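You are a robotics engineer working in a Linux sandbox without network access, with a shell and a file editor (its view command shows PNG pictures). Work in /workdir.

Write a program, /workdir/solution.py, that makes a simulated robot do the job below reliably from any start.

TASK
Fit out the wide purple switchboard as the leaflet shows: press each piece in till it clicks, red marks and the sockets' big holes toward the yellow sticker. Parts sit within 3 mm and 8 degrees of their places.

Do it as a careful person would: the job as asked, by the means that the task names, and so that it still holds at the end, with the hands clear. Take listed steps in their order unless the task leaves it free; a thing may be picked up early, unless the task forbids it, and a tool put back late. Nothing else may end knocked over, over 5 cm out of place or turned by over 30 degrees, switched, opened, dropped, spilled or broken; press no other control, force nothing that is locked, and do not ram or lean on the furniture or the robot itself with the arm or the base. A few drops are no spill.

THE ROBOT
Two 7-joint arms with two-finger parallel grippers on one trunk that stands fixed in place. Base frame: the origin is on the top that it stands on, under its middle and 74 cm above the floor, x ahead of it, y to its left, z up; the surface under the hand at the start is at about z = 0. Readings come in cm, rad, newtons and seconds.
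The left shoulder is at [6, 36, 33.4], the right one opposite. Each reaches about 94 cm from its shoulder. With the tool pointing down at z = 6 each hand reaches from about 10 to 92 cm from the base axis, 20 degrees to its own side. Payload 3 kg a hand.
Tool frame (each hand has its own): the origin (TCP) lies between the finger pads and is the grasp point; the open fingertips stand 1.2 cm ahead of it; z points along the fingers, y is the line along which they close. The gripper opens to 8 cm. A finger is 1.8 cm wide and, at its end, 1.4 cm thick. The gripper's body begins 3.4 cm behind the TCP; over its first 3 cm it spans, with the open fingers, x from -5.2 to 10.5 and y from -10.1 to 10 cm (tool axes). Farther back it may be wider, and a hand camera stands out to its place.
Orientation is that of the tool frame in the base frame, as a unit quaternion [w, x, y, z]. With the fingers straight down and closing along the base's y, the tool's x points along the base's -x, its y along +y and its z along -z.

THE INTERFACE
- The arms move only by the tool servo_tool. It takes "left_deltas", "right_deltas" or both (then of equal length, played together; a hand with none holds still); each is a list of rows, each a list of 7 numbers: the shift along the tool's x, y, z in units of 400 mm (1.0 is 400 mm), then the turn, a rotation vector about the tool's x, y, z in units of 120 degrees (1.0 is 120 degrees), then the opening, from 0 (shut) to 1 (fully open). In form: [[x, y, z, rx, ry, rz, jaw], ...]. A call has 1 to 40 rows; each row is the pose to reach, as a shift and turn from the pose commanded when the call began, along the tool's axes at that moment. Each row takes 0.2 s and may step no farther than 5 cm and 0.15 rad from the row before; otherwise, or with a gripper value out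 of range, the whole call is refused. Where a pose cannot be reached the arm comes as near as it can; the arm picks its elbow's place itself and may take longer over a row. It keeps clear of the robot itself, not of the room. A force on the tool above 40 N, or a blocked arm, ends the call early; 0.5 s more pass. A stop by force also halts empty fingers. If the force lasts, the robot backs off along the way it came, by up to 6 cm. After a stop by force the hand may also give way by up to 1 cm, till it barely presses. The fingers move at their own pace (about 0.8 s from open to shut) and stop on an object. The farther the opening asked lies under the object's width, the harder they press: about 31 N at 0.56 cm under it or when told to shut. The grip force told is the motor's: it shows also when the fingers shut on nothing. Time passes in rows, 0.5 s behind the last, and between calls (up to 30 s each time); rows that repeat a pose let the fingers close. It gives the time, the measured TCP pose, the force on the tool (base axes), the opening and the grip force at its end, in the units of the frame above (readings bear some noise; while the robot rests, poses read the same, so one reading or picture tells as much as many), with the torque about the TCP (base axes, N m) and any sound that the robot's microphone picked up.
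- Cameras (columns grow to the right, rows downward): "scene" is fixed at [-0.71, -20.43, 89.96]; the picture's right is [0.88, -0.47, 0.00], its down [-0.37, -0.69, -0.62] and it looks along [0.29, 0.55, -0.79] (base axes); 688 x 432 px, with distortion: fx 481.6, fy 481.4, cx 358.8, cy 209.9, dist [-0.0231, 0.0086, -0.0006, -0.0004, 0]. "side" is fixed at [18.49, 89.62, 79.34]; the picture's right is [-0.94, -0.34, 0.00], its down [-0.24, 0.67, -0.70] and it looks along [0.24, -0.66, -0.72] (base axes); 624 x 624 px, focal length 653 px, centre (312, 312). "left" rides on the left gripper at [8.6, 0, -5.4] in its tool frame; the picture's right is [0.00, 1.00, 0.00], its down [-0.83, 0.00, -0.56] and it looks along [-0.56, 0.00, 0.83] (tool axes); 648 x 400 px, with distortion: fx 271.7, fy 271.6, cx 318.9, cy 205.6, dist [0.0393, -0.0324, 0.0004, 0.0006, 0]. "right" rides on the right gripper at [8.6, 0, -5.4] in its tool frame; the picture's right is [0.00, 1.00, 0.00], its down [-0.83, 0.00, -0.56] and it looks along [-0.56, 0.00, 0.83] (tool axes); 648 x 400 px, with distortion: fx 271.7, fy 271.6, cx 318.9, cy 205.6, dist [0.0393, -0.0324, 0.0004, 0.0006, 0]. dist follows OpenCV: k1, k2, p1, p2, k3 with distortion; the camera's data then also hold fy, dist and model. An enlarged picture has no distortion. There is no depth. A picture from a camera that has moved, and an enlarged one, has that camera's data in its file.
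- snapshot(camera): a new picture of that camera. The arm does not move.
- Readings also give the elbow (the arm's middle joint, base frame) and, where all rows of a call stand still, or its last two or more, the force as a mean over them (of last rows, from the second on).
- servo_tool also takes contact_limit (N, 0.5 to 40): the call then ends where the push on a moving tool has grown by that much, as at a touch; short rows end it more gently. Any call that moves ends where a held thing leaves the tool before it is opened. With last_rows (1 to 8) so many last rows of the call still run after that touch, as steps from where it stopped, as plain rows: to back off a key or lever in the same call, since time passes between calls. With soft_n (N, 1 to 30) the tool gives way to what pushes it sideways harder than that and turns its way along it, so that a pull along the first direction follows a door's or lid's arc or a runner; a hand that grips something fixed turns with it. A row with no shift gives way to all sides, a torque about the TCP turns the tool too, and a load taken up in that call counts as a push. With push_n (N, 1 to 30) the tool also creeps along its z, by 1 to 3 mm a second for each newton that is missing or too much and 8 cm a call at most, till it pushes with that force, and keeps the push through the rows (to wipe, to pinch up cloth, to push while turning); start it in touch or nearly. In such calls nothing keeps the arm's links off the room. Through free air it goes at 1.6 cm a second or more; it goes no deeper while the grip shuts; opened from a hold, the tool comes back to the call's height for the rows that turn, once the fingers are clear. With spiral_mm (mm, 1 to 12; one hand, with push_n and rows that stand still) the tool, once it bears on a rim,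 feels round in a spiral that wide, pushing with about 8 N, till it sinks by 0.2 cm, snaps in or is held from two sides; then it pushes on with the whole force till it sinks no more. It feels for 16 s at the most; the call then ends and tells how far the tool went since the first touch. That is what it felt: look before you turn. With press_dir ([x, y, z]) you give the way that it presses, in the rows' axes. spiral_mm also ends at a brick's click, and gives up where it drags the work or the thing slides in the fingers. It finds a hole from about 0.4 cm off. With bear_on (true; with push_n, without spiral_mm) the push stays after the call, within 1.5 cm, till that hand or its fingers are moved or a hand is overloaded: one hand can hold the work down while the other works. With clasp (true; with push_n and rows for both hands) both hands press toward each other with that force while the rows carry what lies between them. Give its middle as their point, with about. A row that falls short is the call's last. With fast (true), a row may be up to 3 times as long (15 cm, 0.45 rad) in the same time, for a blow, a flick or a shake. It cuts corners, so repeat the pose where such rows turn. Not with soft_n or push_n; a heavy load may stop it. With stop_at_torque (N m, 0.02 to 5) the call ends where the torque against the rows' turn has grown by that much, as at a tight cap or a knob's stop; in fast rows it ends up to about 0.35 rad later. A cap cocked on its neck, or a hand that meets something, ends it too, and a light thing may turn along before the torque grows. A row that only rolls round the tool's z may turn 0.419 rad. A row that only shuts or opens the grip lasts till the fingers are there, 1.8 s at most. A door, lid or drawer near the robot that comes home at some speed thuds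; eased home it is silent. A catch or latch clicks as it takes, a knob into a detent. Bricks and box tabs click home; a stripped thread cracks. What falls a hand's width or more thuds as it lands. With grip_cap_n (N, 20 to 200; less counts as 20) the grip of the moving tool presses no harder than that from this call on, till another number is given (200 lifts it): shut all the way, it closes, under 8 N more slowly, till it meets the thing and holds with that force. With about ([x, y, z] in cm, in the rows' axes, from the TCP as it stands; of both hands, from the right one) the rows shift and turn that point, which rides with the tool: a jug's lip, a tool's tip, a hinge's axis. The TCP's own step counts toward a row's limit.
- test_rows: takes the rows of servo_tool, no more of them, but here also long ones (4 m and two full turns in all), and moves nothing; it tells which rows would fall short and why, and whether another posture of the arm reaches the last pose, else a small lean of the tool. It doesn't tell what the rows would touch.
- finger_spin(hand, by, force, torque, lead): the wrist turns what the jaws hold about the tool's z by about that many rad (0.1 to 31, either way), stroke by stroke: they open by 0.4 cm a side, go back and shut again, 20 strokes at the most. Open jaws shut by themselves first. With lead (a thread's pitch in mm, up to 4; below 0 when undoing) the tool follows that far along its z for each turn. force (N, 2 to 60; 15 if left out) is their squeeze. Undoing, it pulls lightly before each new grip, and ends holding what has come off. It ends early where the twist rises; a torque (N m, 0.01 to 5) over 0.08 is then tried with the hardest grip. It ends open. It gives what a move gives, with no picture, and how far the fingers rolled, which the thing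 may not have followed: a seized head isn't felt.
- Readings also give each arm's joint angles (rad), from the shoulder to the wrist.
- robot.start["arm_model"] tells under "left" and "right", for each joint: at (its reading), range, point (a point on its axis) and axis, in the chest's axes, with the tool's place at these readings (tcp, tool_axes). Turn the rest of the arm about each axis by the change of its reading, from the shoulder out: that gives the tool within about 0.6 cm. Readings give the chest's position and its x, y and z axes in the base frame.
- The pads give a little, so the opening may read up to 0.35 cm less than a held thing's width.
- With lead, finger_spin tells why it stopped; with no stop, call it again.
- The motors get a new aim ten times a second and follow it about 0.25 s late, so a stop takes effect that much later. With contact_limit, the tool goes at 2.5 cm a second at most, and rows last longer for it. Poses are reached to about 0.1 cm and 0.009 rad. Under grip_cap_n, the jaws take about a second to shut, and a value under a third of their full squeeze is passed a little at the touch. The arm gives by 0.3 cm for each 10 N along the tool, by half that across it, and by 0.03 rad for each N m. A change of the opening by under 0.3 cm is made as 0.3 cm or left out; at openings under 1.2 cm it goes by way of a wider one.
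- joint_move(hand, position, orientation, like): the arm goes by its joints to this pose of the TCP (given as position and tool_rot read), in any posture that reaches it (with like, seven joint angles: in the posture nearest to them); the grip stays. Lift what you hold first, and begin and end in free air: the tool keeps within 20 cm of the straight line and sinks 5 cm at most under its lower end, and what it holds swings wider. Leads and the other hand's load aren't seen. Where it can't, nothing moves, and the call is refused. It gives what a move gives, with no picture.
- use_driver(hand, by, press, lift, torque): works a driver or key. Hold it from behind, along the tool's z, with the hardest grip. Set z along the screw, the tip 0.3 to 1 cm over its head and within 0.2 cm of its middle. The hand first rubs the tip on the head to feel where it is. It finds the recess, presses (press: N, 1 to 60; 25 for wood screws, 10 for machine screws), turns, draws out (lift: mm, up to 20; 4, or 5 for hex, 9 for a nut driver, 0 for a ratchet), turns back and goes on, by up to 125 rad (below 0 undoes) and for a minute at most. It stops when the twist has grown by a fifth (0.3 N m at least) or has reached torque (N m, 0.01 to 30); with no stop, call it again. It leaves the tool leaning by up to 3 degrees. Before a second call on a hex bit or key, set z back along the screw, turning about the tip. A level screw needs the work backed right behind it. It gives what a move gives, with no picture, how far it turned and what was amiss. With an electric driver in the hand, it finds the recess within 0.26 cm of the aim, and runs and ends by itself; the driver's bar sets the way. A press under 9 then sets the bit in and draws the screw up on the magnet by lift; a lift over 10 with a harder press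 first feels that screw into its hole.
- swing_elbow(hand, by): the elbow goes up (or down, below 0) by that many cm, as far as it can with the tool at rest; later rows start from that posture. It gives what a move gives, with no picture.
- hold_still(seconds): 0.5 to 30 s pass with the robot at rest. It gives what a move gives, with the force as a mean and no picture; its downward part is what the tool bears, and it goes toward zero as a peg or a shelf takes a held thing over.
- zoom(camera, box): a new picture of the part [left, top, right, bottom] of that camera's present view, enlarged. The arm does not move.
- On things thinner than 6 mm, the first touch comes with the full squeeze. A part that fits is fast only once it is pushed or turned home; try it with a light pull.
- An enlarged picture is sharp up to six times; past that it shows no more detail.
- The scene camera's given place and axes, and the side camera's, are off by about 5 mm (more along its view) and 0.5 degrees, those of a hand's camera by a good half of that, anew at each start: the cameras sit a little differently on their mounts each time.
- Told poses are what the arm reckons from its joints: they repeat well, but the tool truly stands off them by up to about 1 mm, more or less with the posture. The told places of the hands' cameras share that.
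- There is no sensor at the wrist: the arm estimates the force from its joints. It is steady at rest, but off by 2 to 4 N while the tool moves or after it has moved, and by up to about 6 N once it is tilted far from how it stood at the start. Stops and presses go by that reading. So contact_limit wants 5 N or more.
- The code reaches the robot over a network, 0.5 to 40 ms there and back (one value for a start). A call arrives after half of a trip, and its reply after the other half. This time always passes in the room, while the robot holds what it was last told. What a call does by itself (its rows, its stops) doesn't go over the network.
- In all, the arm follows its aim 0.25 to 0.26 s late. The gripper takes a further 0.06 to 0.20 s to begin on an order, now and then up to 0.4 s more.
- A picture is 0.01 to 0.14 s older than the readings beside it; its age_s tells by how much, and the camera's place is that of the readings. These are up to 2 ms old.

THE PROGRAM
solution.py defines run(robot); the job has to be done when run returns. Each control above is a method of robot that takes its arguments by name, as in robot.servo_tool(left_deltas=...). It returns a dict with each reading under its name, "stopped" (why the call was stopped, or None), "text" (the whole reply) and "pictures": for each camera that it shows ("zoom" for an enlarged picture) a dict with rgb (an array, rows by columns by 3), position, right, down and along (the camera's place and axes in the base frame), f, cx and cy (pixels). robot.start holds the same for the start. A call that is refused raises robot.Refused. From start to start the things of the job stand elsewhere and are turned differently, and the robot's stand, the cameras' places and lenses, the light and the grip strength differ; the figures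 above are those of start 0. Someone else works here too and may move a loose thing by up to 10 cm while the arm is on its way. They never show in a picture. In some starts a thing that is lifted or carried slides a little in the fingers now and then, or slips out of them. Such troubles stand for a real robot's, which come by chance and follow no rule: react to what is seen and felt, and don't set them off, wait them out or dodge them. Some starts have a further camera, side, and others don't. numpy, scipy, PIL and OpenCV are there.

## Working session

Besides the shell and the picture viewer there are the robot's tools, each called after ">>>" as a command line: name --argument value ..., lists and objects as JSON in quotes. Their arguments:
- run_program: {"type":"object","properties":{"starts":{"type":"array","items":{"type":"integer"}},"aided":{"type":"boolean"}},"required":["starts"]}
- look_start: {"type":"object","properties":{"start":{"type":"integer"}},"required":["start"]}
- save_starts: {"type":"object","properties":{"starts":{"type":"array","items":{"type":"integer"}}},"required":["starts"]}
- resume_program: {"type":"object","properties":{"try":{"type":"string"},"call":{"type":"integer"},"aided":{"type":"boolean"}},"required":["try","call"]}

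Start 0 reads:
time: 0.0
left_position: [44.69, 50.13, 35.58]
left_tool_rot: [0.0, 0.0, 1.0, 0.0]
left_wrist_force: [0.0, 0.0, 0.0]
left_wrist_torque: [0.0, 0.0, 0.0]
left_opening: 8.0
left_gripper_force: 0.0
left_joint angles: [-0.339, -0.433, -0.01, 2.452, -0.005, 1.122, -0.346]
left_elbow: [0.51, 34.19, 65.59]
right_position: [47.61, 9.33, 25.68]
right_tool_rot: [0.0, 0.0, 1.0, 0.0]
right_wrist_force: [0.0, 0.0, 0.0]
right_wrist_torque: [0.0, 0.0, 0.0]
right_opening: 8.0
right_gripper_force: 0.1
right_joint angles: [0.761, 0.276, 0.072, 1.906, -0.023, 0.962, 0.843]
right_elbow: [17.62, -24.21, 61.61]
chest position: [0.02, 0.02, 33.41]
chest axes: [[1.0, 0.0004, 0.0], [-0.0004, 1.0, 0.0], [0.0, 0.0, 1.0]]
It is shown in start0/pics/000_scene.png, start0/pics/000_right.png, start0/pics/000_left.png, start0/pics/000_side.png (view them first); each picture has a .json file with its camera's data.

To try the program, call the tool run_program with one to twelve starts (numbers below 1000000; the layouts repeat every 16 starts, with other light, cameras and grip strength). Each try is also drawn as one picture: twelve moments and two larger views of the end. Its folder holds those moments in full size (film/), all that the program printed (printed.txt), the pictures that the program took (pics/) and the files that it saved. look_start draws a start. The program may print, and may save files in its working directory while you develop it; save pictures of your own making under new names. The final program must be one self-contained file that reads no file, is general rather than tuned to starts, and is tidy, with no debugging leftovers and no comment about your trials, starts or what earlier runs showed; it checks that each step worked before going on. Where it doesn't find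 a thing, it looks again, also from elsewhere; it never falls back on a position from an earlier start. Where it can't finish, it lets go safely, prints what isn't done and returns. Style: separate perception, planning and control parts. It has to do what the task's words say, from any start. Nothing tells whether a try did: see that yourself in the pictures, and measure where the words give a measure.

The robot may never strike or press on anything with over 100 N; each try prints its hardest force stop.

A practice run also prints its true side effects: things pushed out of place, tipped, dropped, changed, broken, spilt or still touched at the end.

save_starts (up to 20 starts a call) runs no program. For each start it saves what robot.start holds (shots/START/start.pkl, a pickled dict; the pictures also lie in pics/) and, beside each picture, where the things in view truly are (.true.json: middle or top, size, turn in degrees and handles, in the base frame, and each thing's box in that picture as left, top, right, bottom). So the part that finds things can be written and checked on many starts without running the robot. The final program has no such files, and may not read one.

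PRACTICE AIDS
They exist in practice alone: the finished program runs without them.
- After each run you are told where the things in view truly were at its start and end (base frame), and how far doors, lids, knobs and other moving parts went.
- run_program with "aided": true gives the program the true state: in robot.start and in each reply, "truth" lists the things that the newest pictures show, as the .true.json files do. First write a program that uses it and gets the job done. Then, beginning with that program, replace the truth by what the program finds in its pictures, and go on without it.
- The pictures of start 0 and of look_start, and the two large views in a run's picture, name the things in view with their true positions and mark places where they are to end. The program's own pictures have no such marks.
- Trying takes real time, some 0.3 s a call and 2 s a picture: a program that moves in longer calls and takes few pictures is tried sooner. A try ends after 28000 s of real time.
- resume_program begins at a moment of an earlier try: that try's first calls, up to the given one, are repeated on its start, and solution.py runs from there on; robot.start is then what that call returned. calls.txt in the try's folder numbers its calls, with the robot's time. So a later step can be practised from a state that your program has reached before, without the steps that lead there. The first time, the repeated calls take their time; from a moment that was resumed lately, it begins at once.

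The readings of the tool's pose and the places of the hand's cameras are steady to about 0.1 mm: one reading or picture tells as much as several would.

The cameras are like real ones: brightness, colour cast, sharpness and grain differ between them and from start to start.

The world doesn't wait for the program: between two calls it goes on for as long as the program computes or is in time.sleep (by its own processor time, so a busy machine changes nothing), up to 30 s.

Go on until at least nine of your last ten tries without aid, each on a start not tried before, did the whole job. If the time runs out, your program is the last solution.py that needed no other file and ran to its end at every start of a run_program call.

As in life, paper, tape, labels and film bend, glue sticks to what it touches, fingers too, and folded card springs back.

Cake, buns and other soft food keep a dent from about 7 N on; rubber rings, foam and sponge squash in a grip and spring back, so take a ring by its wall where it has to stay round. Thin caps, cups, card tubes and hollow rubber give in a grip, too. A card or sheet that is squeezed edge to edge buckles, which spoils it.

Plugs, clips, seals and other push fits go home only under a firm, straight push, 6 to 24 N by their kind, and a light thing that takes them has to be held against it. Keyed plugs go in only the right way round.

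```bash
cd /workdir; ls -laR . | head -60; cat start0/pics/*.json; nproc; free -g; python3 -c "import cv2, scipy, numpy; print(cv2.__version__, scipy.__version__, numpy.__version__)"
```

```text
.:
total 16
drwxr-xr-x  4 agent agent 4096 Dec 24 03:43 .
drwxr-xr-x 22 root  root  4096 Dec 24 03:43 ..
drwxr-xr-x  2 agent agent 4096 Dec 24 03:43 pics
drwxr-xr-x  3 agent agent 4096 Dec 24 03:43 start0

./pics:
total 8
drwxr-xr-x 2 agent agent 4096 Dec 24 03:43 .
drwxr-xr-x 4 agent agent 4096 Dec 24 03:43 ..

./start0:
total 12
drwxr-xr-x 3 agent agent 4096 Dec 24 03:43 .
drwxr-xr-x 4 agent agent 4096 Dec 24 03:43 ..
drwxr-xr-x 2 agent agent 4096 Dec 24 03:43 pics

./start0/pics:
total 1632
drwxr-xr-x 2 agent agent   4096 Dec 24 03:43 .
drwxr-xr-x 3 agent agent   4096 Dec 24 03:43 ..
-rw-r--r-- 1 agent agent    270 Jan  1  1970 000_left.json
-rw-r--r-- 1 agent agent 331563 Jan  1  1970 000_left.png
-rw-r--r-- 1 agent agent    268 Jan  1  1970 000_right.json
-rw-r--r-- 1 agent agent 351623 Jan  1  1970 000_right.png
-rw-r--r-- 1 agent agent    276 Jan  1  1970 000_scene.json
-rw-r--r-- 1 agent agent 438328 Jan  1  1970 000_scene.png
-rw-r--r-- 1 agent agent    195 Jan  1  1970 000_side.json
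-rw-r--r-- 1 agent agent 520092 Jan  1  1970 000_side.png
{"position": [36.11, 50.15, 41.06], "right": [-0.0004, 1.0, 0.0011], "down": [0.8274, -0.0003, 0.5616], "along": [0.5616, 0.0011, -0.8274], "f": 271.7, "cx": 318.9, "cy": 205.6, "fy": 271.6, "dist": [0.0393, -0.0324, 0.0004, 0.0006, 0], "model": "radial", "age_s": 0.04}{"position": [38.99, 9.38, 31.06], "right": [-0.001, 1.0, 0.0009], "down": [0.8272, 0.0003, 0.5619], "along": [0.5619, 0.0013, -0.8272], "f": 271.7, "cx": 318.9, "cy": 205.6, "fy": 271.6, "dist": [0.0393, -0.0324, 0.0004, 0.0006, 0], "model": "radial", "age_s": 0.032}{"position": [-0.71, -20.43, 89.96], "right": [0.8831, -0.4691, 0.0], "down": [-0.3684, -0.6935, -0.6192], "along": [0.2905, 0.5468, -0.7853], "f": 481.6, "cx": 358.8, "cy": 209.9, "fy": 481.4, "dist": [-0.0231, 0.0086, -0.0006, -0.0004, 0], "model": "radial", "age_s": 0.045}{"position": [18.49, 89.62, 79.34], "right": [-0.9401, -0.341, 0.0], "down": [-0.2443, 0.6734, -0.6978], "along": [0.2379, -0.6559, -0.7163], "f": 653.3, "cx": 312.0, "cy": 312.0, "age_s": 0.035}2
               total        used        free      shared  buff/cache   available
Mem:               3           0           3           0           0           3
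Swap:              0           0           0
4.12.0 1.16.1 2.3.5
```

View /workdir/start0/pics/000_scene.png

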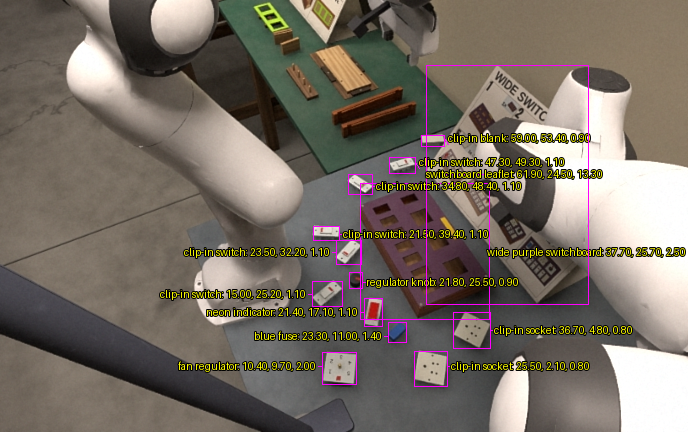

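View /workdir/start0/pics/000_right.png

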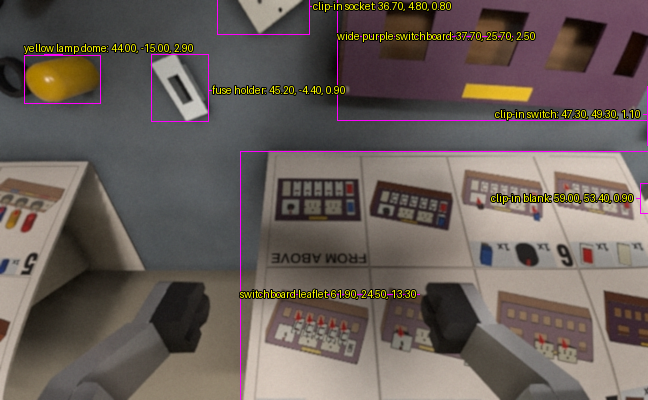

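View /workdir/start0/pics/000_left.png

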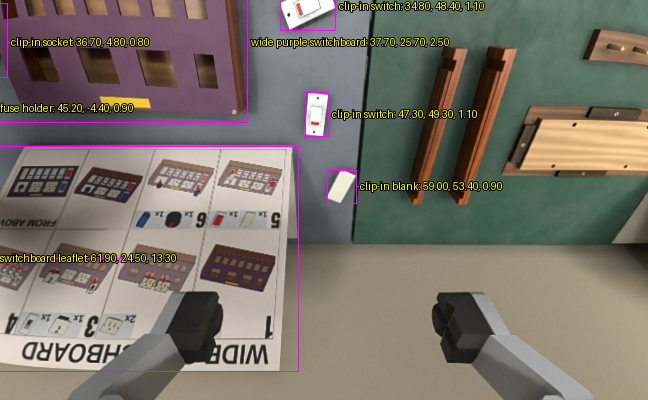

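View /workdir/start0/pics/000_side.png

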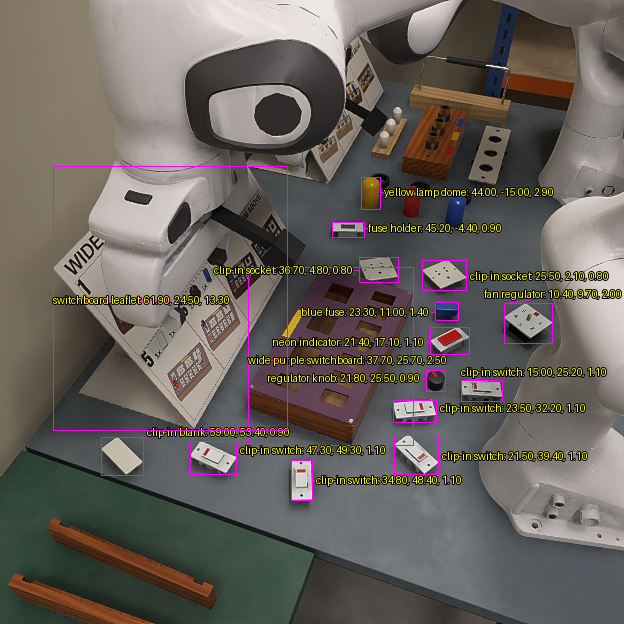

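>>> save_starts --starts '[0,1,2,3,4,5,6,7,8,9,10,11,12,13,14,15]'

```text
shots/0: start.pkl, pics/000_scene.true.json, pics/000_right.true.json, pics/000_left.true.json, pics/000_side.true.json
shots/1: start.pkl, pics/000_scene.true.json, pics/000_right.true.json, pics/000_left.true.json, pics/000_side.true.json
shots/2: start.pkl, pics/000_scene.true.json, pics/000_right.true.json, pics/000_left.true.json, pics/000_side.true.json
shots/3: start.pkl, pics/000_scene.true.json, pics/000_right.true.json, pics/000_left.true.json, pics/000_side.true.json
shots/4: start.pkl, pics/000_scene.true.json, pics/000_right.true.json, pics/000_left.true.json, pics/000_side.true.json
shots/5: start.pkl, pics/000_scene.true.json, pics/000_right.true.json, pics/000_left.true.json, pics/000_side.true.json
shots/6: start.pkl, pics/000_scene.true.json, pics/000_right.true.json, pics/000_left.true.json, pics/000_side.true.json
shots/7: start.pkl, pics/000_scene.true.json, pics/000_right.true.json, pics/000_left.true.json, pics/000_side.true.json
shots/8: start.pkl, pics/000_scene.true.json, pics/000_right.true.json, pics/000_left.true.json, pics/000_side.true.json
shots/9: start.pkl, pics/000_scene.true.json, pics/000_right.true.json, pics/000_left.true.json, pics/000_side.true.json
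shots/10: start.pkl, pics/000_scene.true.json, pics/000_right.true.json, pics/000_left.true.json, pics/000_side.true.json
shots/11: start.pkl, pics/000_scene.true.json, pics/000_right.true.json, pics/000_left.true.json, pics/000_side.true.json
shots/12: start.pkl, pics/000_scene.true.json, pics/000_right.true.json, pics/000_left.true.json, pics/000_side.true.json
shots/13: start.pkl, pics/000_scene.true.json, pics/000_right.true.json, pics/000_left.true.json, pics/000_side.true.json
shots/14: start.pkl, pics/000_scene.true.json, pics/000_right.true.json, pics/000_left.true.json, pics/000_side.true.json
shots/15: start.pkl, pics/000_scene.true.json, pics/000_right.true.json, pics/000_left.true.json, pics/000_side.true.json
```

```bash
cd /workdir; ls -R shots | head -40; cat shots/0/pics/*scene.true.json
```

```text
shots:
0
1
10
11
12
13
14
15
2
3
4
5
6
7
8
9

shots/0:
pics
start.pkl

shots/0/pics:
000_left.json
000_left.png
000_left.true.json
000_right.json
000_right.png
000_right.true.json
000_scene.json
000_scene.png
000_scene.true.json
000_side.json
000_side.png
000_side.true.json

shots/1:
pics
start.pkl

{"time_s": 0.0, "things": [{"name": "wide purple switchboard", "centre": [37.7, 25.7, 2.5], "size": [28.0, 16.0, 5.0], "yaw": -93.0, "tilt": 0, "foot_top_z": [0.0, 5.0], "box": [360, 183, 489, 319]}, {"name": "clip-in switch", "centre": [21.5, 39.4, 1.1], "size": [2.7, 5.8, 2.1], "yaw": 59.0, "tilt": 0, "foot_top_z": [0.0, 2.1], "box": [313, 226, 339, 240]}, {"name": "clip-in switch", "centre": [47.3, 49.3, 1.1], "size": [2.7, 5.8, 2.1], "yaw": -97.0, "tilt": 0, "foot_top_z": [0.0, 2.1], "box": [389, 157, 415, 173]}, {"name": "clip-in switch", "centre": [23.5, 32.2, 1.1], "size": [2.7, 5.8, 2.1], "yaw": 116.0, "tilt": 0, "foot_top_z": [0.0, 2.1], "box": [336, 240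, 361, 264]}, {"name": "clip-in switch", "centre": [15.0, 25.2, 1.1], "size": [2.7, 5.8, 2.1], "yaw": -74.0, "tilt": 0, "foot_top_z": [0.0, 2.1], "box": [312, 281, 342, 306]}, {"name": "clip-in switch", "centre": [34.8, 48.4, 1.1], "size": [2.7, 5.8, 2.1], "yaw": -159.0, "tilt": 0, "foot_top_z": [0.0, 2.1], "box": [348, 174, 372, 194]}, {"name": "clip-in blank", "centre": [59.0, 53.4, 0.9], "size": [2.7, 5.8, 1.7], "yaw": -113.0, "tilt": 0, "foot_top_z": [0.0, 1.7], "box": [421, 135, 444, 146]}, {"name": "neon indicator", "centre": [21.4, 17.1, 1.1], "size": [2.7, 5.8, 2.2], "yaw": 142.0, "tilt": 0, "foot_top_z": [0.0, 2.2], "box": [364, 298, 382, 326]}, {"name": "clip-in socket", "centre": [25.5, 2.1, 0.8], "size": [5.6, 5.4, 1.6], "yaw": 50.0, "tilt": 0, "foot_top_z": [0.0, 1.6], "box": [414, 351, 447, 386]}, {"name": "clip-in socket", "centre": [36.7, 4.8, 0.8], "size": [5.6, 5.4, 1.6], "yaw": 32.0, "tilt": 0, "foot_top_z": [0.0, 1.6], "box": [453, 312, 490, 348]}, {"name": "fan regulator", "centre": [10.4, 9.7, 2.0], "size": [5.6, 5.4, 4.0], "yaw": 147.0, "tilt": 0, "foot_top_z": [0.0, 4.0], "box": [322, 352, 356, 384]}, {"name": "fuse holder", "centre": [45.2, -4.4, 0.9], "size": [2.7, 5.8, 1.7], "yaw": 110.0, "tilt": 0, "foot_top_z": [0.0, 1.7]}, {"name": "regulator knob", "centre": [21.8, 25.5, 0.9], "size": [2.6, 2.6, 1.8], "yaw": -139.0, "tilt": 0, "foot_top_z": [0.0, 1.8], "box": [349, 272, 362, 288]}, {"name": "blue fuse", "centre": [23.3, 11.0, 1.4], "size": [1.8, 3.6, 2.7], "yaw": -75.0, "tilt": 0, "foot_top_z": [0.0, 2.7], "box": [388, 322, 406, 342]}, {"name": "switchboard leaflet", "centre": [61.9, 24.5, 13.3], "size": [42.0, 19.3, 26.5], "yaw": -90.0, "tilt": 0, "foot_top_z": [0.0, 26.5], "box": [426, 65, 588, 304]}, {"name": "yellow lamp dome", "centre":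 [44.0, -15.0, 2.9], "size": [3.4, 3.4, 5.7], "yaw": -90.0, "tilt": 0, "foot_top_z": [0.0, 5.7]}]}
```

```bash
cd /workdir; cat > show.py <<'E'
import json,glob,pickle,sys
for s in range(16):
    d={}
    for f in glob.glob(f'shots/{s}/pics/*.true.json'):
        for t in json.load(open(f))['things']:
            d[(t['name'],tuple(t['centre']))]=t
    st=pickle.load(open(f'shots/{s}/start.pkl','rb'))
    print('==',s,list(st['pictures']), st['left_position'],st['right_position'], st['chest position'] if 'chest position' in st else '')
    for k,t in sorted(d.items()):
        print('   ',t['name'],t['centre'],t['size'],t['yaw'],t['tilt'])
print(st.keys()); print(st['text']); print(st['arm_model'])
E
python3 show.py
```

```text
== 0 ['scene', 'right', 'left', 'side'] [44.69, 50.13, 35.58] [47.61, 9.33, 25.68] [0.02, 0.02, 33.41]
    blue fuse [23.3, 11.0, 1.4] [1.8, 3.6, 2.7] -75.0 0
    clip-in blank [59.0, 53.4, 0.9] [2.7, 5.8, 1.7] -113.0 0
    clip-in socket [25.5, 2.1, 0.8] [5.6, 5.4, 1.6] 50.0 0
    clip-in socket [36.7, 4.8, 0.8] [5.6, 5.4, 1.6] 32.0 0
    clip-in switch [15.0, 25.2, 1.1] [2.7, 5.8, 2.1] -74.0 0
    clip-in switch [21.5, 39.4, 1.1] [2.7, 5.8, 2.1] 59.0 0
    clip-in switch [23.5, 32.2, 1.1] [2.7, 5.8, 2.1] 116.0 0
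    clip-in switch [34.8, 48.4, 1.1] [2.7, 5.8, 2.1] -159.0 0
    clip-in switch [47.3, 49.3, 1.1] [2.7, 5.8, 2.1] -97.0 0
    fan regulator [10.4, 9.7, 2.0] [5.6, 5.4, 4.0] 147.0 0
    fuse holder [45.2, -4.4, 0.9] [2.7, 5.8, 1.7] 110.0 0
    neon indicator [21.4, 17.1, 1.1] [2.7, 5.8, 2.2] 142.0 0
    regulator knob [21.8, 25.5, 0.9] [2.6, 2.6, 1.8] -139.0 0
    switchboard leaflet [61.9, 24.5, 13.3] [42.0, 19.3, 26.5] -90.0 0
    wide purple switchboard [37.7, 25.7, 2.5] [28.0, 16.0, 5.0] -93.0 0
    yellow lamp dome [44.0, -15.0, 2.9] [3.4, 3.4, 5.7] -90.0 0
== 1 ['scene', 'right', 'left', 'side'] [45.81, 49.24, 31.81] [54.1, 1.28, 25.41] [-0.01, 0.0, 33.39]
    blue fuse [7.6, 11.1, 1.4] [1.8, 3.6, 2.7] -140.0 0
    clip-in blank [55.1, 32.8, 0.9] [2.7, 5.8, 1.7] -150.0 0
    clip-in socket [22.2, -11.8, 0.8] [5.6, 5.4, 1.6] -69.0 0
    clip-in socket [30.3, -12.0, 0.8] [5.6, 5.4, 1.6] -87.0 0
    clip-in switch [16.5, 18.2, 1.1] [2.7, 5.8, 2.1] 76.0 0
    clip-in switch [18.8, 10.2, 1.1] [2.7, 5.8, 2.1] 53.0 0
    clip-in switch [28.7, 35.7, 1.1] [2.7, 5.8, 2.1] -10.0 0
    clip-in switch [36.5, 30.3, 1.1] [2.7, 5.8, 2.1] -104.0 0
    clip-in switch [38.2, 39.4, 1.1] [2.7, 5.8, 2.1] -50.0 0
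    fan regulator [39.7, -12.2, 2.0] [5.6, 5.4, 4.0] -164.0 0
    fuse holder [41.2, -22.2, 0.9] [2.7, 5.8, 1.7] 45.0 0
    long side [45.0, 51.0, 2.0] [22.0, 1.4, 4.0] -2.0 0
    neon indicator [17.4, 2.0, 1.1] [2.7, 5.8, 2.2] 52.0 0
    regulator knob [16.7, 24.1, 0.9] [2.6, 2.6, 1.8] 169.0 0
    switchboard leaflet [54.9, 6.3, 13.3] [42.0, 19.3, 26.5] -89.0 0
    wide purple switchboard [33.3, 8.8, 2.5] [28.0, 16.0, 5.0] -86.0 0
== 2 ['scene', 'right', 'left', 'side'] [19.2, 75.85, 33.8] [57.07, 6.07, 32.89] [-0.01, -0.0, 33.39]
    blue fuse [24.6, 47.5, 1.4] [1.8, 3.6, 2.7] 1.0 0
    clip-in blank [47.5, 62.4, 0.9] [2.7, 5.8, 1.7] 97.0 0
    clip-in socket [22.1, 35.4, 0.8] [5.6, 5.4, 1.6] -174.0 0
    clip-in socket [33.3, 11.8, 0.8] [5.6, 5.4, 1.6] -154.0 0
    clip-in switch [17.2, 59.2, 1.1] [2.7, 5.8, 2.1] -71.0 0
    clip-in switch [21.5, 52.8, 1.1] [2.7, 5.8, 2.1] -78.0 0
    clip-in switch [35.7, 59.9, 1.1] [2.7, 5.8, 2.1] 131.0 0
    clip-in switch [44.0, 54.4, 1.1] [2.7, 5.8, 2.1] 28.0 0
    clip-in switch [47.8, 39.9, 1.1] [2.7, 5.8, 2.1] 7.0 0
    fan regulator [44.3, 12.4, 2.0] [5.6, 5.4, 4.0] 123.0 0
    fuse holder [14.0, 21.3, 0.9] [2.7, 5.8, 1.7] 159.0 0
    neon indicator [17.4, 9.3, 1.1] [2.7, 5.8, 2.2] -173.0 0
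    regulator knob [20.8, 28.3, 0.9] [2.6, 2.6, 1.8] 120.0 0
    switchboard leaflet [62.2, 34.0, 13.3] [42.0, 19.3, 26.5] -90.0 0
    wide purple switchboard [36.5, 34.5, 2.5] [28.0, 16.0, 5.0] -90.0 0
    yellow lamp dome [44.0, -5.0, 2.9] [3.4, 3.4, 5.7] -90.0 0
== 3 ['scene', 'right', 'left', 'side'] [54.75, 35.05, 34.29] [62.31, -10.97, 35.83] [-0.0, 0.02, 33.42]
    blue fuse [24.1, 10.2, 1.4] [1.8, 3.6, 2.7] 147.0 0
    clip-in blank [54.3, 42.6, 0.9] [2.7, 5.8, 1.7] 32.0 0
    clip-in socket [24.8, -12.5, 0.8] [5.6, 5.4, 1.6] 1.0 0
    clip-in socket [53.4, -15.2, 0.8] [5.6, 5.4, 1.6] 55.0 0
    clip-in switch [17.0, 13.4, 1.1] [2.7, 5.8, 2.1] 118.0 0
    clip-in switch [17.4, 20.2, 1.1] [2.7, 5.8, 2.1] -79.0 0
    clip-in switch [20.0, 26.9, 1.1] [2.7, 5.8, 2.1] -160.0 0
    clip-in switch [39.6, 32.5, 1.1] [2.7, 5.8, 2.1] -18.0 0
    clip-in switch [47.7, 6.9, 1.1] [2.7, 5.8, 2.1] -178.0 0
    fan regulator [39.7, -10.4, 2.0] [5.6, 5.4, 4.0] 93.0 0
    fuse holder [12.7, 1.0, 0.9] [2.7, 5.8, 1.7] 117.0 0
    long side [50.0, 56.0, 2.0] [22.0, 1.4, 4.0] -2.0 0
    neon indicator [27.9, -5.4, 1.1] [2.7, 5.8, 2.2] -93.0 0
    regulator knob [47.0, -1.9, 0.9] [2.6, 2.6, 1.8] 80.0 0
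    switchboard leaflet [61.9, 14.5, 13.3] [42.0, 19.3, 26.5] -90.0 0
    wide purple switchboard [35.8, 13.2, 2.5] [28.0, 16.0, 5.0] -89.0 0
== 4 ['scene', 'right', 'left', 'side'] [43.1, 35.72, 32.99] [58.16, -6.96, 30.39] [0.01, -0.02, 33.41]
    blue fuse [20.2, 1.9, 1.4] [1.8, 3.6, 2.7] 31.0 0
    clip-in blank [33.3, 33.2, 0.9] [2.7, 5.8, 1.7] -75.0 0
    clip-in socket [14.3, -14.1, 0.8] [5.6, 5.4, 1.6] 138.0 0
    clip-in socket [27.4, -11.5, 0.8] [5.6, 5.4, 1.6] -15.0 0
    clip-in switch [3.2, 23.2, 1.1] [2.7, 5.8, 2.1] -168.0 0
    clip-in switch [10.0, 17.3, 1.1] [2.7, 5.8, 2.1] -171.0 0
    clip-in switch [24.7, 34.3, 1.1] [2.7, 5.8, 2.1] -142.0 0
    clip-in switch [42.7, 24.4, 1.1] [2.7, 5.8, 2.1] -173.0 0
    clip-in switch [50.0, 36.6, 1.1] [2.7, 5.8, 2.1] -64.0 0
    fan regulator [40.4, -10.0, 2.0] [5.6, 5.4, 4.0] -105.0 0
    fuse holder [30.5, -20.0, 0.9] [2.7, 5.8, 1.7] 53.0 0
    long side [45.0, 51.0, 2.0] [22.0, 1.4, 4.0] -2.0 0
    neon indicator [44.9, -20.4, 1.1] [2.7, 5.8, 2.2] -105.0 0
    regulator knob [14.7, 7.0, 0.9] [2.6, 2.6, 1.8] 34.0 0
    switchboard leaflet [56.9, 9.5, 13.3] [42.0, 19.3, 26.5] -90.0 0
    wide purple switchboard [31.5, 9.5, 2.5] [28.0, 16.0, 5.0] -90.0 0
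== 5 ['scene', 'right', 'left', 'side'] [41.83, 51.53, 36.23] [55.68, 5.33, 30.01] [-0.01, -0.01, 33.39]
    blue fuse [15.4, 27.3, 1.4] [1.8, 3.6, 2.7] -33.0 0
    clip-in blank [37.8, 44.7, 0.9] [2.7, 5.8, 1.7] 153.0 0
    clip-in socket [15.4, -0.7, 0.8] [5.6, 5.4, 1.6] -59.0 0
    clip-in socket [28.0, -9.0, 0.8] [5.6, 5.4, 1.6] 71.0 0
    clip-in switch [22.1, 43.9, 1.1] [2.7, 5.8, 2.1] 47.0 0
    clip-in switch [23.7, 12.1, 1.1] [2.7, 5.8, 2.1] -16.0 0
    clip-in switch [29.9, 41.2, 1.1] [2.7, 5.8, 2.1] 113.0 0
    clip-in switch [38.0, 38.2, 1.1] [2.7, 5.8, 2.1] 85.0 0
    clip-in switch [44.6, 46.5, 1.1] [2.7, 5.8, 2.1] 21.0 0
    fan regulator [27.5, 0.8, 2.0] [5.6, 5.4, 4.0] -86.0 0
    fuse holder [39.7, -8.7, 0.9] [2.7, 5.8, 1.7] -80.0 0
    long side [50.0, 61.0, 2.0] [22.0, 1.4, 4.0] -2.0 0
    neon indicator [39.3, 1.2, 1.1] [2.7, 5.8, 2.2] -66.0 0
    regulator knob [16.9, 12.1, 0.9] [2.6, 2.6, 1.8] 99.0 0
    switchboard leaflet [60.1, 19.5, 13.3] [42.0, 19.3, 26.5] -87.0 0
    wide purple switchboard [36.5, 19.5, 2.5] [28.0, 16.0, 5.0] -90.0 0
== 6 ['scene', 'right', 'left', 'side'] [33.7, 49.16, 28.26] [55.47, 10.0, 33.51] [0.01, -0.0, 33.41]
    blue fuse [22.4, 17.8, 1.4] [1.8, 3.6, 2.7] 35.0 0
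    clip-in blank [21.0, 30.3, 0.9] [2.7, 5.8, 1.7] -112.0 0
    clip-in socket [26.5, 4.8, 0.8] [5.6, 5.4, 1.6] 8.0 0
    clip-in socket [41.6, 5.2, 0.8] [5.6, 5.4, 1.6] -96.0 0
    clip-in switch [10.5, 22.4, 1.1] [2.7, 5.8, 2.1] -152.0 0
    clip-in switch [16.2, 46.5, 1.1] [2.7, 5.8, 2.1] -107.0 0
    clip-in switch [20.8, 54.0, 1.1] [2.7, 5.8, 2.1] 19.0 0
    clip-in switch [42.2, 45.7, 1.1] [2.7, 5.8, 2.1] 106.0 0
    clip-in switch [59.8, 52.1, 1.1] [2.7, 5.8, 2.1] -142.0 0
    fan regulator [43.9, -3.3, 2.0] [5.6, 5.4, 4.0] 77.0 0
    fuse holder [32.4, -3.4, 0.9] [2.7, 5.8, 1.7] 13.0 0
    long side [50.0, 66.0, 2.0] [22.0, 1.4, 4.0] -2.0 0
    neon indicator [11.1, 4.6, 1.1] [2.7, 5.8, 2.2] 130.0 0
    regulator knob [16.6, 19.5, 0.9] [2.6, 2.6, 1.8] -110.0 0
    switchboard leaflet [61.9, 24.5, 13.3] [42.0, 19.3, 26.5] -90.0 0
    wide purple switchboard [37.7, 24.7, 2.5] [28.0, 16.0, 5.0] -91.0 0
== 7 ['scene', 'right', 'left', 'side'] [51.01, 40.43, 34.18] [62.16, -3.93, 25.57] [-0.0, -0.01, 33.4]
    blue fuse [47.3, 19.2, 1.4] [1.8, 3.6, 2.7] 154.0 0
    clip-in blank [41.4, 39.7, 0.9] [2.7, 5.8, 1.7] 85.0 0
    clip-in socket [17.8, -10.1, 0.8] [5.6, 5.4, 1.6] -53.0 0
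    clip-in socket [33.9, -11.4, 0.8] [5.6, 5.4, 1.6] -86.0 0
    clip-in switch [19.8, 12.9, 1.1] [2.7, 5.8, 2.1] -98.0 0
    clip-in switch [21.9, 27.8, 1.1] [2.7, 5.8, 2.1] -177.0 0
    clip-in switch [25.1, 42.0, 1.1] [2.7, 5.8, 2.1] -85.0 0
    clip-in switch [28.3, 32.9, 1.1] [2.7, 5.8, 2.1] 170.0 0
    clip-in switch [42.1, 32.5, 1.1] [2.7, 5.8, 2.1] -167.0 0
    fan regulator [52.0, -17.6, 2.0] [5.6, 5.4, 4.0] -51.0 0
    fuse holder [44.3, -5.1, 0.9] [2.7, 5.8, 1.7] 106.0 0
    long side [50.0, 56.0, 2.0] [22.0, 1.4, 4.0] -2.0 0
    neon indicator [20.3, -1.1, 1.1] [2.7, 5.8, 2.2] 133.0 0
    regulator knob [14.2, -18.6, 0.9] [2.6, 2.6, 1.8] -123.0 0
    switchboard leaflet [61.9, 14.5, 13.3] [42.0, 19.3, 26.5] -90.0 0
    wide purple switchboard [34.7, 13.4, 2.5] [28.0, 16.0, 5.0] -91.0 0
== 8 ['scene', 'right', 'left', 'side'] [37.19, 52.13, 25.99] [55.36, 8.39, 33.91] [0.01, 0.0, 33.4]
    blue fuse [31.6, -17.6, 1.4] [1.8, 3.6, 2.7] 31.0 0
    clip-in blank [41.5, 32.5, 0.9] [2.7, 5.8, 1.7] -84.0 0
    clip-in socket [18.1, -1.0, 0.8] [5.6, 5.4, 1.6] 159.0 0
    clip-in socket [39.1, -16.7, 0.8] [5.6, 5.4, 1.6] -1.0 0
    clip-in switch [13.1, 15.7, 1.1] [2.7, 5.8, 2.1] -172.0 0
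    clip-in switch [21.2, 39.1, 1.1] [2.7, 5.8, 2.1] -166.0 0
    clip-in switch [24.3, 30.8, 1.1] [2.7, 5.8, 2.1] -179.0 0
    clip-in switch [29.1, 34.3, 1.1] [2.7, 5.8, 2.1] -6.0 0
    clip-in switch [56.7, 41.6, 1.1] [2.7, 5.8, 2.1] -43.0 0
    fan regulator [54.8, -14.2, 2.0] [5.6, 5.4, 4.0] -149.0 0
    fuse holder [32.7, -7.2, 0.9] [2.7, 5.8, 1.7] 77.0 0
    long side [50.0, 56.0, 2.0] [22.0, 1.4, 4.0] -2.0 0
    neon indicator [45.3, -5.6, 1.1] [2.7, 5.8, 2.2] 120.0 0
    regulator knob [23.7, 20.7, 0.9] [2.6, 2.6, 1.8] -46.0 0
    switchboard leaflet [61.9, 14.5, 13.3] [42.0, 19.3, 26.5] -90.0 0
    wide purple switchboard [35.4, 12.9, 2.5] [28.0, 16.0, 5.0] -90.0 0
== 9 ['scene', 'right', 'left', 'side'] [53.19, 34.57, 32.01] [57.69, -10.0, 27.66] [0.0, -0.01, 33.42]
    blue fuse [24.2, -8.9, 1.4] [1.8, 3.6, 2.7] -55.0 0
    clip-in blank [28.3, 36.5, 0.9] [2.7, 5.8, 1.7] -77.0 0
    clip-in socket [28.2, -19.3, 0.8] [5.6, 5.4, 1.6] -169.0 0
    clip-in socket [38.0, -8.3, 0.8] [5.6, 5.4, 1.6] -90.0 0
    clip-in switch [17.6, 26.3, 1.1] [2.7, 5.8, 2.1] 170.0 0
    clip-in switch [23.1, 16.0, 1.1] [2.7, 5.8, 2.1] 164.0 0
    clip-in switch [25.2, -1.2, 1.1] [2.7, 5.8, 2.1] 5.0 0
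    clip-in switch [28.1, 29.4, 1.1] [2.7, 5.8, 2.1] 78.0 0
    clip-in switch [49.4, 32.2, 1.1] [2.7, 5.8, 2.1] 2.0 0
    fan regulator [45.7, -10.7, 2.0] [5.6, 5.4, 4.0] -99.0 0
    fuse holder [17.8, 3.9, 0.9] [2.7, 5.8, 1.7] -22.0 0
    long side [50.0, 51.0, 2.0] [22.0, 1.4, 4.0] -2.0 0
    neon indicator [6.7, -7.4, 1.1] [2.7, 5.8, 2.2] 33.0 0
    regulator knob [37.2, -22.5, 0.9] [2.6, 2.6, 1.8] 89.0 0
    switchboard leaflet [61.2, 6.1, 13.3] [42.0, 19.3, 26.5] -90.0 0
    wide purple switchboard [40.8, 10.9, 2.5] [28.0, 16.0, 5.0] -88.0 0
== 10 ['scene', 'right', 'left', 'side'] [36.44, 49.11, 28.53] [60.98, 6.54, 33.78] [-0.0, 0.02, 33.4]
    blue fuse [19.0, -1.2, 1.4] [1.8, 3.6, 2.7] -109.0 0
    clip-in blank [47.7, 50.6, 0.9] [2.7, 5.8, 1.7] -30.0 0
    clip-in socket [29.1, -7.3, 0.8] [5.6, 5.4, 1.6] 172.0 0
    clip-in socket [29.2, 4.6, 0.8] [5.6, 5.4, 1.6] 39.0 0
    clip-in switch [17.3, 47.7, 1.1] [2.7, 5.8, 2.1] -108.0 0
    clip-in switch [19.6, 29.2, 1.1] [2.7, 5.8, 2.1] 52.0 0
    clip-in switch [32.2, 45.6, 1.1] [2.7, 5.8, 2.1] 110.0 0
    clip-in switch [38.3, 52.1, 1.1] [2.7, 5.8, 2.1] -92.0 0
    clip-in switch [39.8, 44.5, 1.1] [2.7, 5.8, 2.1] -6.0 0
    fan regulator [46.1, 4.1, 2.0] [5.6, 5.4, 4.0] 43.0 0
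    fuse holder [15.7, 7.4, 0.9] [2.7, 5.8, 1.7] 47.0 0
    long side [50.0, 66.0, 2.0] [22.0, 1.4, 4.0] -2.0 0
    neon indicator [15.5, -10.5, 1.1] [2.7, 5.8, 2.2] 16.0 0
    regulator knob [37.3, 2.2, 0.9] [2.6, 2.6, 1.8] -6.0 0
    switchboard leaflet [61.9, 24.5, 13.3] [42.0, 19.3, 26.5] -90.0 0
    wide purple switchboard [36.5, 24.5, 2.5] [28.0, 16.0, 5.0] -90.0 0
== 11 ['scene', 'right', 'left', 'side'] [56.0, 32.63, 33.66] [62.36, -17.03, 29.03] [-0.0, -0.0, 33.4]
    blue fuse [11.8, 21.7, 1.4] [1.8, 3.6, 2.7] -76.0 0
    clip-in blank [43.9, 40.6, 0.9] [2.7, 5.8, 1.7] 120.0 0
    clip-in socket [14.3, -15.2, 0.8] [5.6, 5.4, 1.6] 29.0 0
    clip-in socket [26.0, -13.7, 0.8] [5.6, 5.4, 1.6] 52.0 0
    clip-in switch [21.7, 21.7, 1.1] [2.7, 5.8, 2.1] 167.0 0
    clip-in switch [22.9, 12.1, 1.1] [2.7, 5.8, 2.1] 124.0 0
    clip-in switch [23.3, 33.3, 1.1] [2.7, 5.8, 2.1] -173.0 0
    clip-in switch [25.0, 1.8, 1.1] [2.7, 5.8, 2.1] -164.0 0
    clip-in switch [41.5, 30.2, 1.1] [2.7, 5.8, 2.1] -147.0 0
    fan regulator [43.6, -12.0, 2.0] [5.6, 5.4, 4.0] 72.0 0
    fuse holder [41.8, -22.7, 0.9] [2.7, 5.8, 1.7] 79.0 0
    neon indicator [9.5, 4.7, 1.1] [2.7, 5.8, 2.2] -171.0 0
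    regulator knob [35.9, -14.6, 0.9] [2.6, 2.6, 1.8] 66.0 0
    switchboard leaflet [61.4, 11.5, 13.3] [42.0, 19.3, 26.5] -92.0 0
    wide purple switchboard [37.8, 7.7, 2.5] [28.0, 16.0, 5.0] -95.0 0
    yellow lamp dome [44.0, -30.0, 2.9] [3.4, 3.4, 5.7] -90.0 0
== 12 ['scene', 'right', 'left', 'side'] [40.46, 56.28, 36.2] [56.19, 4.49, 26.77] [0.02, -0.01, 33.42]
    blue fuse [7.9, 22.9, 1.4] [1.8, 3.6, 2.7] 101.0 0
    clip-in blank [33.6, 33.4, 0.9] [2.7, 5.8, 1.7] 156.0 0
    clip-in socket [2.6, -11.4, 0.8] [5.6, 5.4, 1.6] 167.0 0
    clip-in socket [12.5, 14.8, 0.8] [5.6, 5.4, 1.6] 30.0 0
    clip-in switch [14.7, 6.2, 1.1] [2.7, 5.8, 2.1] 67.0 0
    clip-in switch [16.9, 23.8, 1.1] [2.7, 5.8, 2.1] 122.0 0
    clip-in switch [24.2, 35.6, 1.1] [2.7, 5.8, 2.1] 59.0 0
    clip-in switch [40.5, 33.3, 1.1] [2.7, 5.8, 2.1] 8.0 0
    clip-in switch [57.8, 36.6, 1.1] [2.7, 5.8, 2.1] -52.0 0
    fan regulator [32.2, -11.0, 2.0] [5.6, 5.4, 4.0] -22.0 0
    fuse holder [31.0, -19.7, 0.9] [2.7, 5.8, 1.7] 23.0 0
    long side [45.0, 57.5, 2.0] [22.0, 1.4, 4.0] 2.0 0
    neon indicator [16.7, -16.2, 1.1] [2.7, 5.8, 2.2] -109.0 0
    regulator knob [24.2, -14.8, 0.9] [2.6, 2.6, 1.8] 28.0 0
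    switchboard leaflet [56.9, 9.5, 13.3] [42.0, 19.3, 26.5] -90.0 0
    wide purple switchboard [31.3, 11.6, 2.5] [28.0, 16.0, 5.0] -94.0 0
== 13 ['scene', 'right', 'left', 'side'] [51.64, 43.04, 26.77] [60.22, -7.37, 28.22] [0.0, -0.0, 33.41]
    blue fuse [19.4, -11.4, 1.4] [1.8, 3.6, 2.7] -144.0 0
    clip-in blank [12.2, 25.0, 0.9] [2.7, 5.8, 1.7] -20.0 0
    clip-in socket [11.6, -0.6, 0.8] [5.6, 5.4, 1.6] 120.0 0
    clip-in socket [14.7, -23.5, 0.8] [5.6, 5.4, 1.6] 138.0 0
    clip-in switch [12.6, 15.8, 1.1] [2.7, 5.8, 2.1] 0.0 0
    clip-in switch [14.3, 8.6, 1.1] [2.7, 5.8, 2.1] -105.0 0
    clip-in switch [19.8, 38.0, 1.1] [2.7, 5.8, 2.1] 49.0 0
    clip-in switch [30.6, 32.4, 1.1] [2.7, 5.8, 2.1] -70.0 0
    clip-in switch [39.7, 33.3, 1.1] [2.7, 5.8, 2.1] -30.0 0
    fan regulator [50.3, -13.8, 2.0] [5.6, 5.4, 4.0] 7.0 0
    fuse holder [4.7, -13.2, 0.9] [2.7, 5.8, 1.7] 60.0 0
    long side [45.0, 51.0, 2.0] [22.0, 1.4, 4.0] -2.0 0
    long side [45.0, 57.5, 2.0] [22.0, 1.4, 4.0] 2.0 0
    neon indicator [39.3, -21.1, 1.1] [2.7, 5.8, 2.2] 166.0 0
    regulator knob [26.5, -13.7, 0.9] [2.6, 2.6, 1.8] -115.0 0
    wide purple switchboard [30.4, 10.4, 2.5] [28.0, 16.0, 5.0] -88.0 0
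== 14 ['scene', 'right', 'left', 'side'] [48.83, 31.91, 31.79] [47.99, -7.0, 26.11] [-0.01, 0.02, 33.41]
    blue fuse [14.7, -0.4, 1.4] [1.8, 3.6, 2.7] -20.0 0
    clip-in blank [43.0, 22.7, 0.9] [2.7, 5.8, 1.7] -177.0 0
    clip-in socket [17.2, -12.4, 0.8] [5.6, 5.4, 1.6] -69.0 0
    clip-in socket [34.1, -10.5, 0.8] [5.6, 5.4, 1.6] 75.0 0
    clip-in switch [17.9, 27.9, 1.1] [2.7, 5.8, 2.1] 46.0 0
    clip-in switch [24.1, 36.7, 1.1] [2.7, 5.8, 2.1] 72.0 0
    clip-in switch [31.3, 34.1, 1.1] [2.7, 5.8, 2.1] -178.0 0
    clip-in switch [39.4, 29.4, 1.1] [2.7, 5.8, 2.1] -107.0 0
    clip-in switch [57.1, 38.0, 1.1] [2.7, 5.8, 2.1] -105.0 0
    fan regulator [27.9, -19.8, 2.0] [5.6, 5.4, 4.0] 144.0 0
    fuse holder [41.7, -10.9, 0.9] [2.7, 5.8, 1.7] -176.0 0
    neon indicator [41.9, -21.8, 1.1] [2.7, 5.8, 2.2] 72.0 0
    regulator knob [24.2, -12.1, 0.9] [2.6, 2.6, 1.8] 15.0 0
    switchboard leaflet [56.9, 9.5, 13.3] [42.0, 19.3, 26.5] -90.0 0
    wide purple switchboard [31.5, 9.5, 2.5] [28.0, 16.0, 5.0] -90.0 0
    yellow lamp dome [39.0, -30.0, 2.9] [3.4, 3.4, 5.7] -90.0 0
== 15 ['scene', 'right', 'left', 'side'] [47.6, 49.08, 34.31] [61.41, -0.76, 31.51] [-0.01, -0.01, 33.4]
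    blue fuse [24.4, 10.5, 1.4] [1.8, 3.6, 2.7] 69.0 0
    clip-in blank [43.2, 39.4, 0.9] [2.7, 5.8, 1.7] -64.0 0
    clip-in socket [17.4, -0.4, 0.8] [5.6, 5.4, 1.6] -101.0 0
    clip-in socket [35.9, -6.1, 0.8] [5.6, 5.4, 1.6] 130.0 0
    clip-in switch [13.7, 22.7, 1.1] [2.7, 5.8, 2.1] 64.0 0
    clip-in switch [23.8, 38.4, 1.1] [2.7, 5.8, 2.1] -86.0 0
    clip-in switch [31.8, 38.3, 1.1] [2.7, 5.8, 2.1] -63.0 0
    clip-in switch [47.7, 7.8, 1.1] [2.7, 5.8, 2.1] -175.0 0
    clip-in switch [53.9, 41.0, 1.1] [2.7, 5.8, 2.1] -169.0 0
    fan regulator [45.6, -6.2, 2.0] [5.6, 5.4, 4.0] -97.0 0
    fuse holder [42.6, -19.0, 0.9] [2.7, 5.8, 1.7] 106.0 0
    long side [50.0, 56.0, 2.0] [22.0, 1.4, 4.0] -2.0 0
    neon indicator [12.9, -11.0, 1.1] [2.7, 5.8, 2.2] -153.0 0
    regulator knob [20.2, -8.7, 0.9] [2.6, 2.6, 1.8] -119.0 0
    switchboard leaflet [61.2, 14.9, 13.3] [42.0, 19.3, 26.5] -91.0 0
    wide purple switchboard [36.5, 14.5, 2.5] [28.0, 16.0, 5.0] -90.0 0
dict_keys(['stopped', 'text', 'time', 'left_position', 'left_tool_rot', 'left_wrist_force', 'left_wrist_torque', 'left_opening', 'left_gripper_force', 'left_joint angles', 'left_elbow', 'right_position', 'right_tool_rot', 'right_wrist_force', 'right_wrist_torque', 'right_opening', 'right_gripper_force', 'right_joint angles', 'right_elbow', 'chest position', 'chest axes', 'pictures', 'arm_model'])
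time: 0.0
left_position: [47.6, 49.08, 34.31]
left_tool_rot: [0.0, -0.001, 1.0, 0.0]
left_wrist_force: [0.0, 0.0, 0.0]
left_wrist_torque: [0.0, 0.0, 0.0]
left_opening: 8.01
left_gripper_force: 0.1
left_joint angles: [-0.291, -0.346, -0.012, 2.409, -0.003, 1.079, -0.3]
left_elbow: [3.19, 35.19, 65.89]
right_position: [61.41, -0.76, 31.51]
right_tool_rot: [-0.001, 0.0, 1.0, 0.0]
right_wrist_force: [0.0, 0.0, 0.0]
right_wrist_torque: [0.0, 0.0, 0.0]
right_opening: 8.01
right_gripper_force: 0.1
right_joint angles: [0.503, 0.347, 0.073, 1.644, -0.026, 1.154, 0.581]
right_elbow: [21.91, -26.58, 60.3]
chest position: [-0.01, -0.01, 33.4]
chest axes: [[1.0, 0.0, 0.0], [0.0, 1.0, 0.0], [0.0, 0.0, 1.0]]
{'left': {'at': [-0.29234, -0.34488, -0.01152, 2.40838, -0.00401, 1.07896, -0.30037], 'range': [[-2.86234, 2.86234], [-1.72788, 1.72788], [-2.86234, 2.86234], [0.10472, 3.03687], [-2.86234, 2.86234], [-0.57596, 3.12414], [-3.64774, 2.07694]], 'point': [[6.0, 36.0, 0.0], [6.0, 36.0, 0.0], [-4.23, 32.92, 29.74], [3.17, 35.25, 32.53], [39.2, 46.47, 21.64], [39.2, 46.47, 21.64], [47.6, 49.08, 10.93]], 'axis': [[0.0, 0.0, -1.0], [-0.2881, 0.9576, 0.0], [0.3238, 0.0974, -0.9411], [-0.2985, 0.9544, -0.0039], [-0.8415, -0.2612, 0.4729], [-0.2967, 0.955, -0.0004], [0.0006, 0.0006, 1.0]], 'slides': [False, False, False, False, False, False, False], 'tcp': [47.59, 49.07, 0.93], 'tool_axes': [[-1.0, -0.0009, 0.0006], [-0.0009, 1.0, -0.0006], [-0.0006, -0.0006, -1.0]]}, 'right': {'at': [0.50318, 0.34697, 0.07261, 1.6441, -0.02583, 1.15296, 0.58154], 'range': [[-2.86234, 2.86234], [-1.72788, 1.72788], [-2.86234, 2.86234], [0.10472, 3.03687], [-2.86234, 2.86234], [-0.57596, 3.12414], [-3.64774, 2.07694]], 'point': [[6.0, -36.0, 0.0], [6.0, -36.0, 0.0], [15.41, -30.82, 29.72], [21.9, -26.56, 26.92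], [54.12, -5.6, 18.83], [54.12, -5.6, 18.83], [61.45, -0.76, 8.11]], 'axis': [[0.0, 0.0, 1.0], [-0.4822, 0.876, 0.0], [0.2979, 0.164, 0.9404], [-0.5408, 0.8408, 0.0247], [0.7627, 0.5025, -0.407], [-0.5498, 0.8353, 0.0011], [-0.0018, 0.0001, -1.0]], 'slides': [False, False, False, False, False, False, False], 'tcp': [61.43, -0.76, -1.89], 'tool_axes': [[-1.0, -0.0005, 0.0018], [-0.0005, 1.0, 0.0001], [-0.0018, 0.0001, -1.0]]}}
```

```bash
cd /workdir; python3 -c "
import cv2,numpy as np
for k in range(4):
    ims=[cv2.imread(f'shots/{s}/pics/000_scene.png') for s in range(4*k,4*k+4)]
    print([i.shape for i in ims])
    ims=[cv2.resize(i,(688,432)) for i in ims]
    cv2.imwrite(f'/tmp/sc{k}.png',np.vstack([np.hstack(ims[:2]),np.hstack(ims[2:])]))
"
```

```text
[(432, 688, 3), (432, 688, 3), (432, 688, 3), (432, 688, 3)]
[(432, 688, 3), (432, 688, 3), (432, 688, 3), (432, 688, 3)]
[(432, 688, 3), (432, 688, 3), (432, 688, 3), (432, 688, 3)]
[(432, 688, 3), (432, 688, 3), (432, 688, 3), (432, 688, 3)]
```

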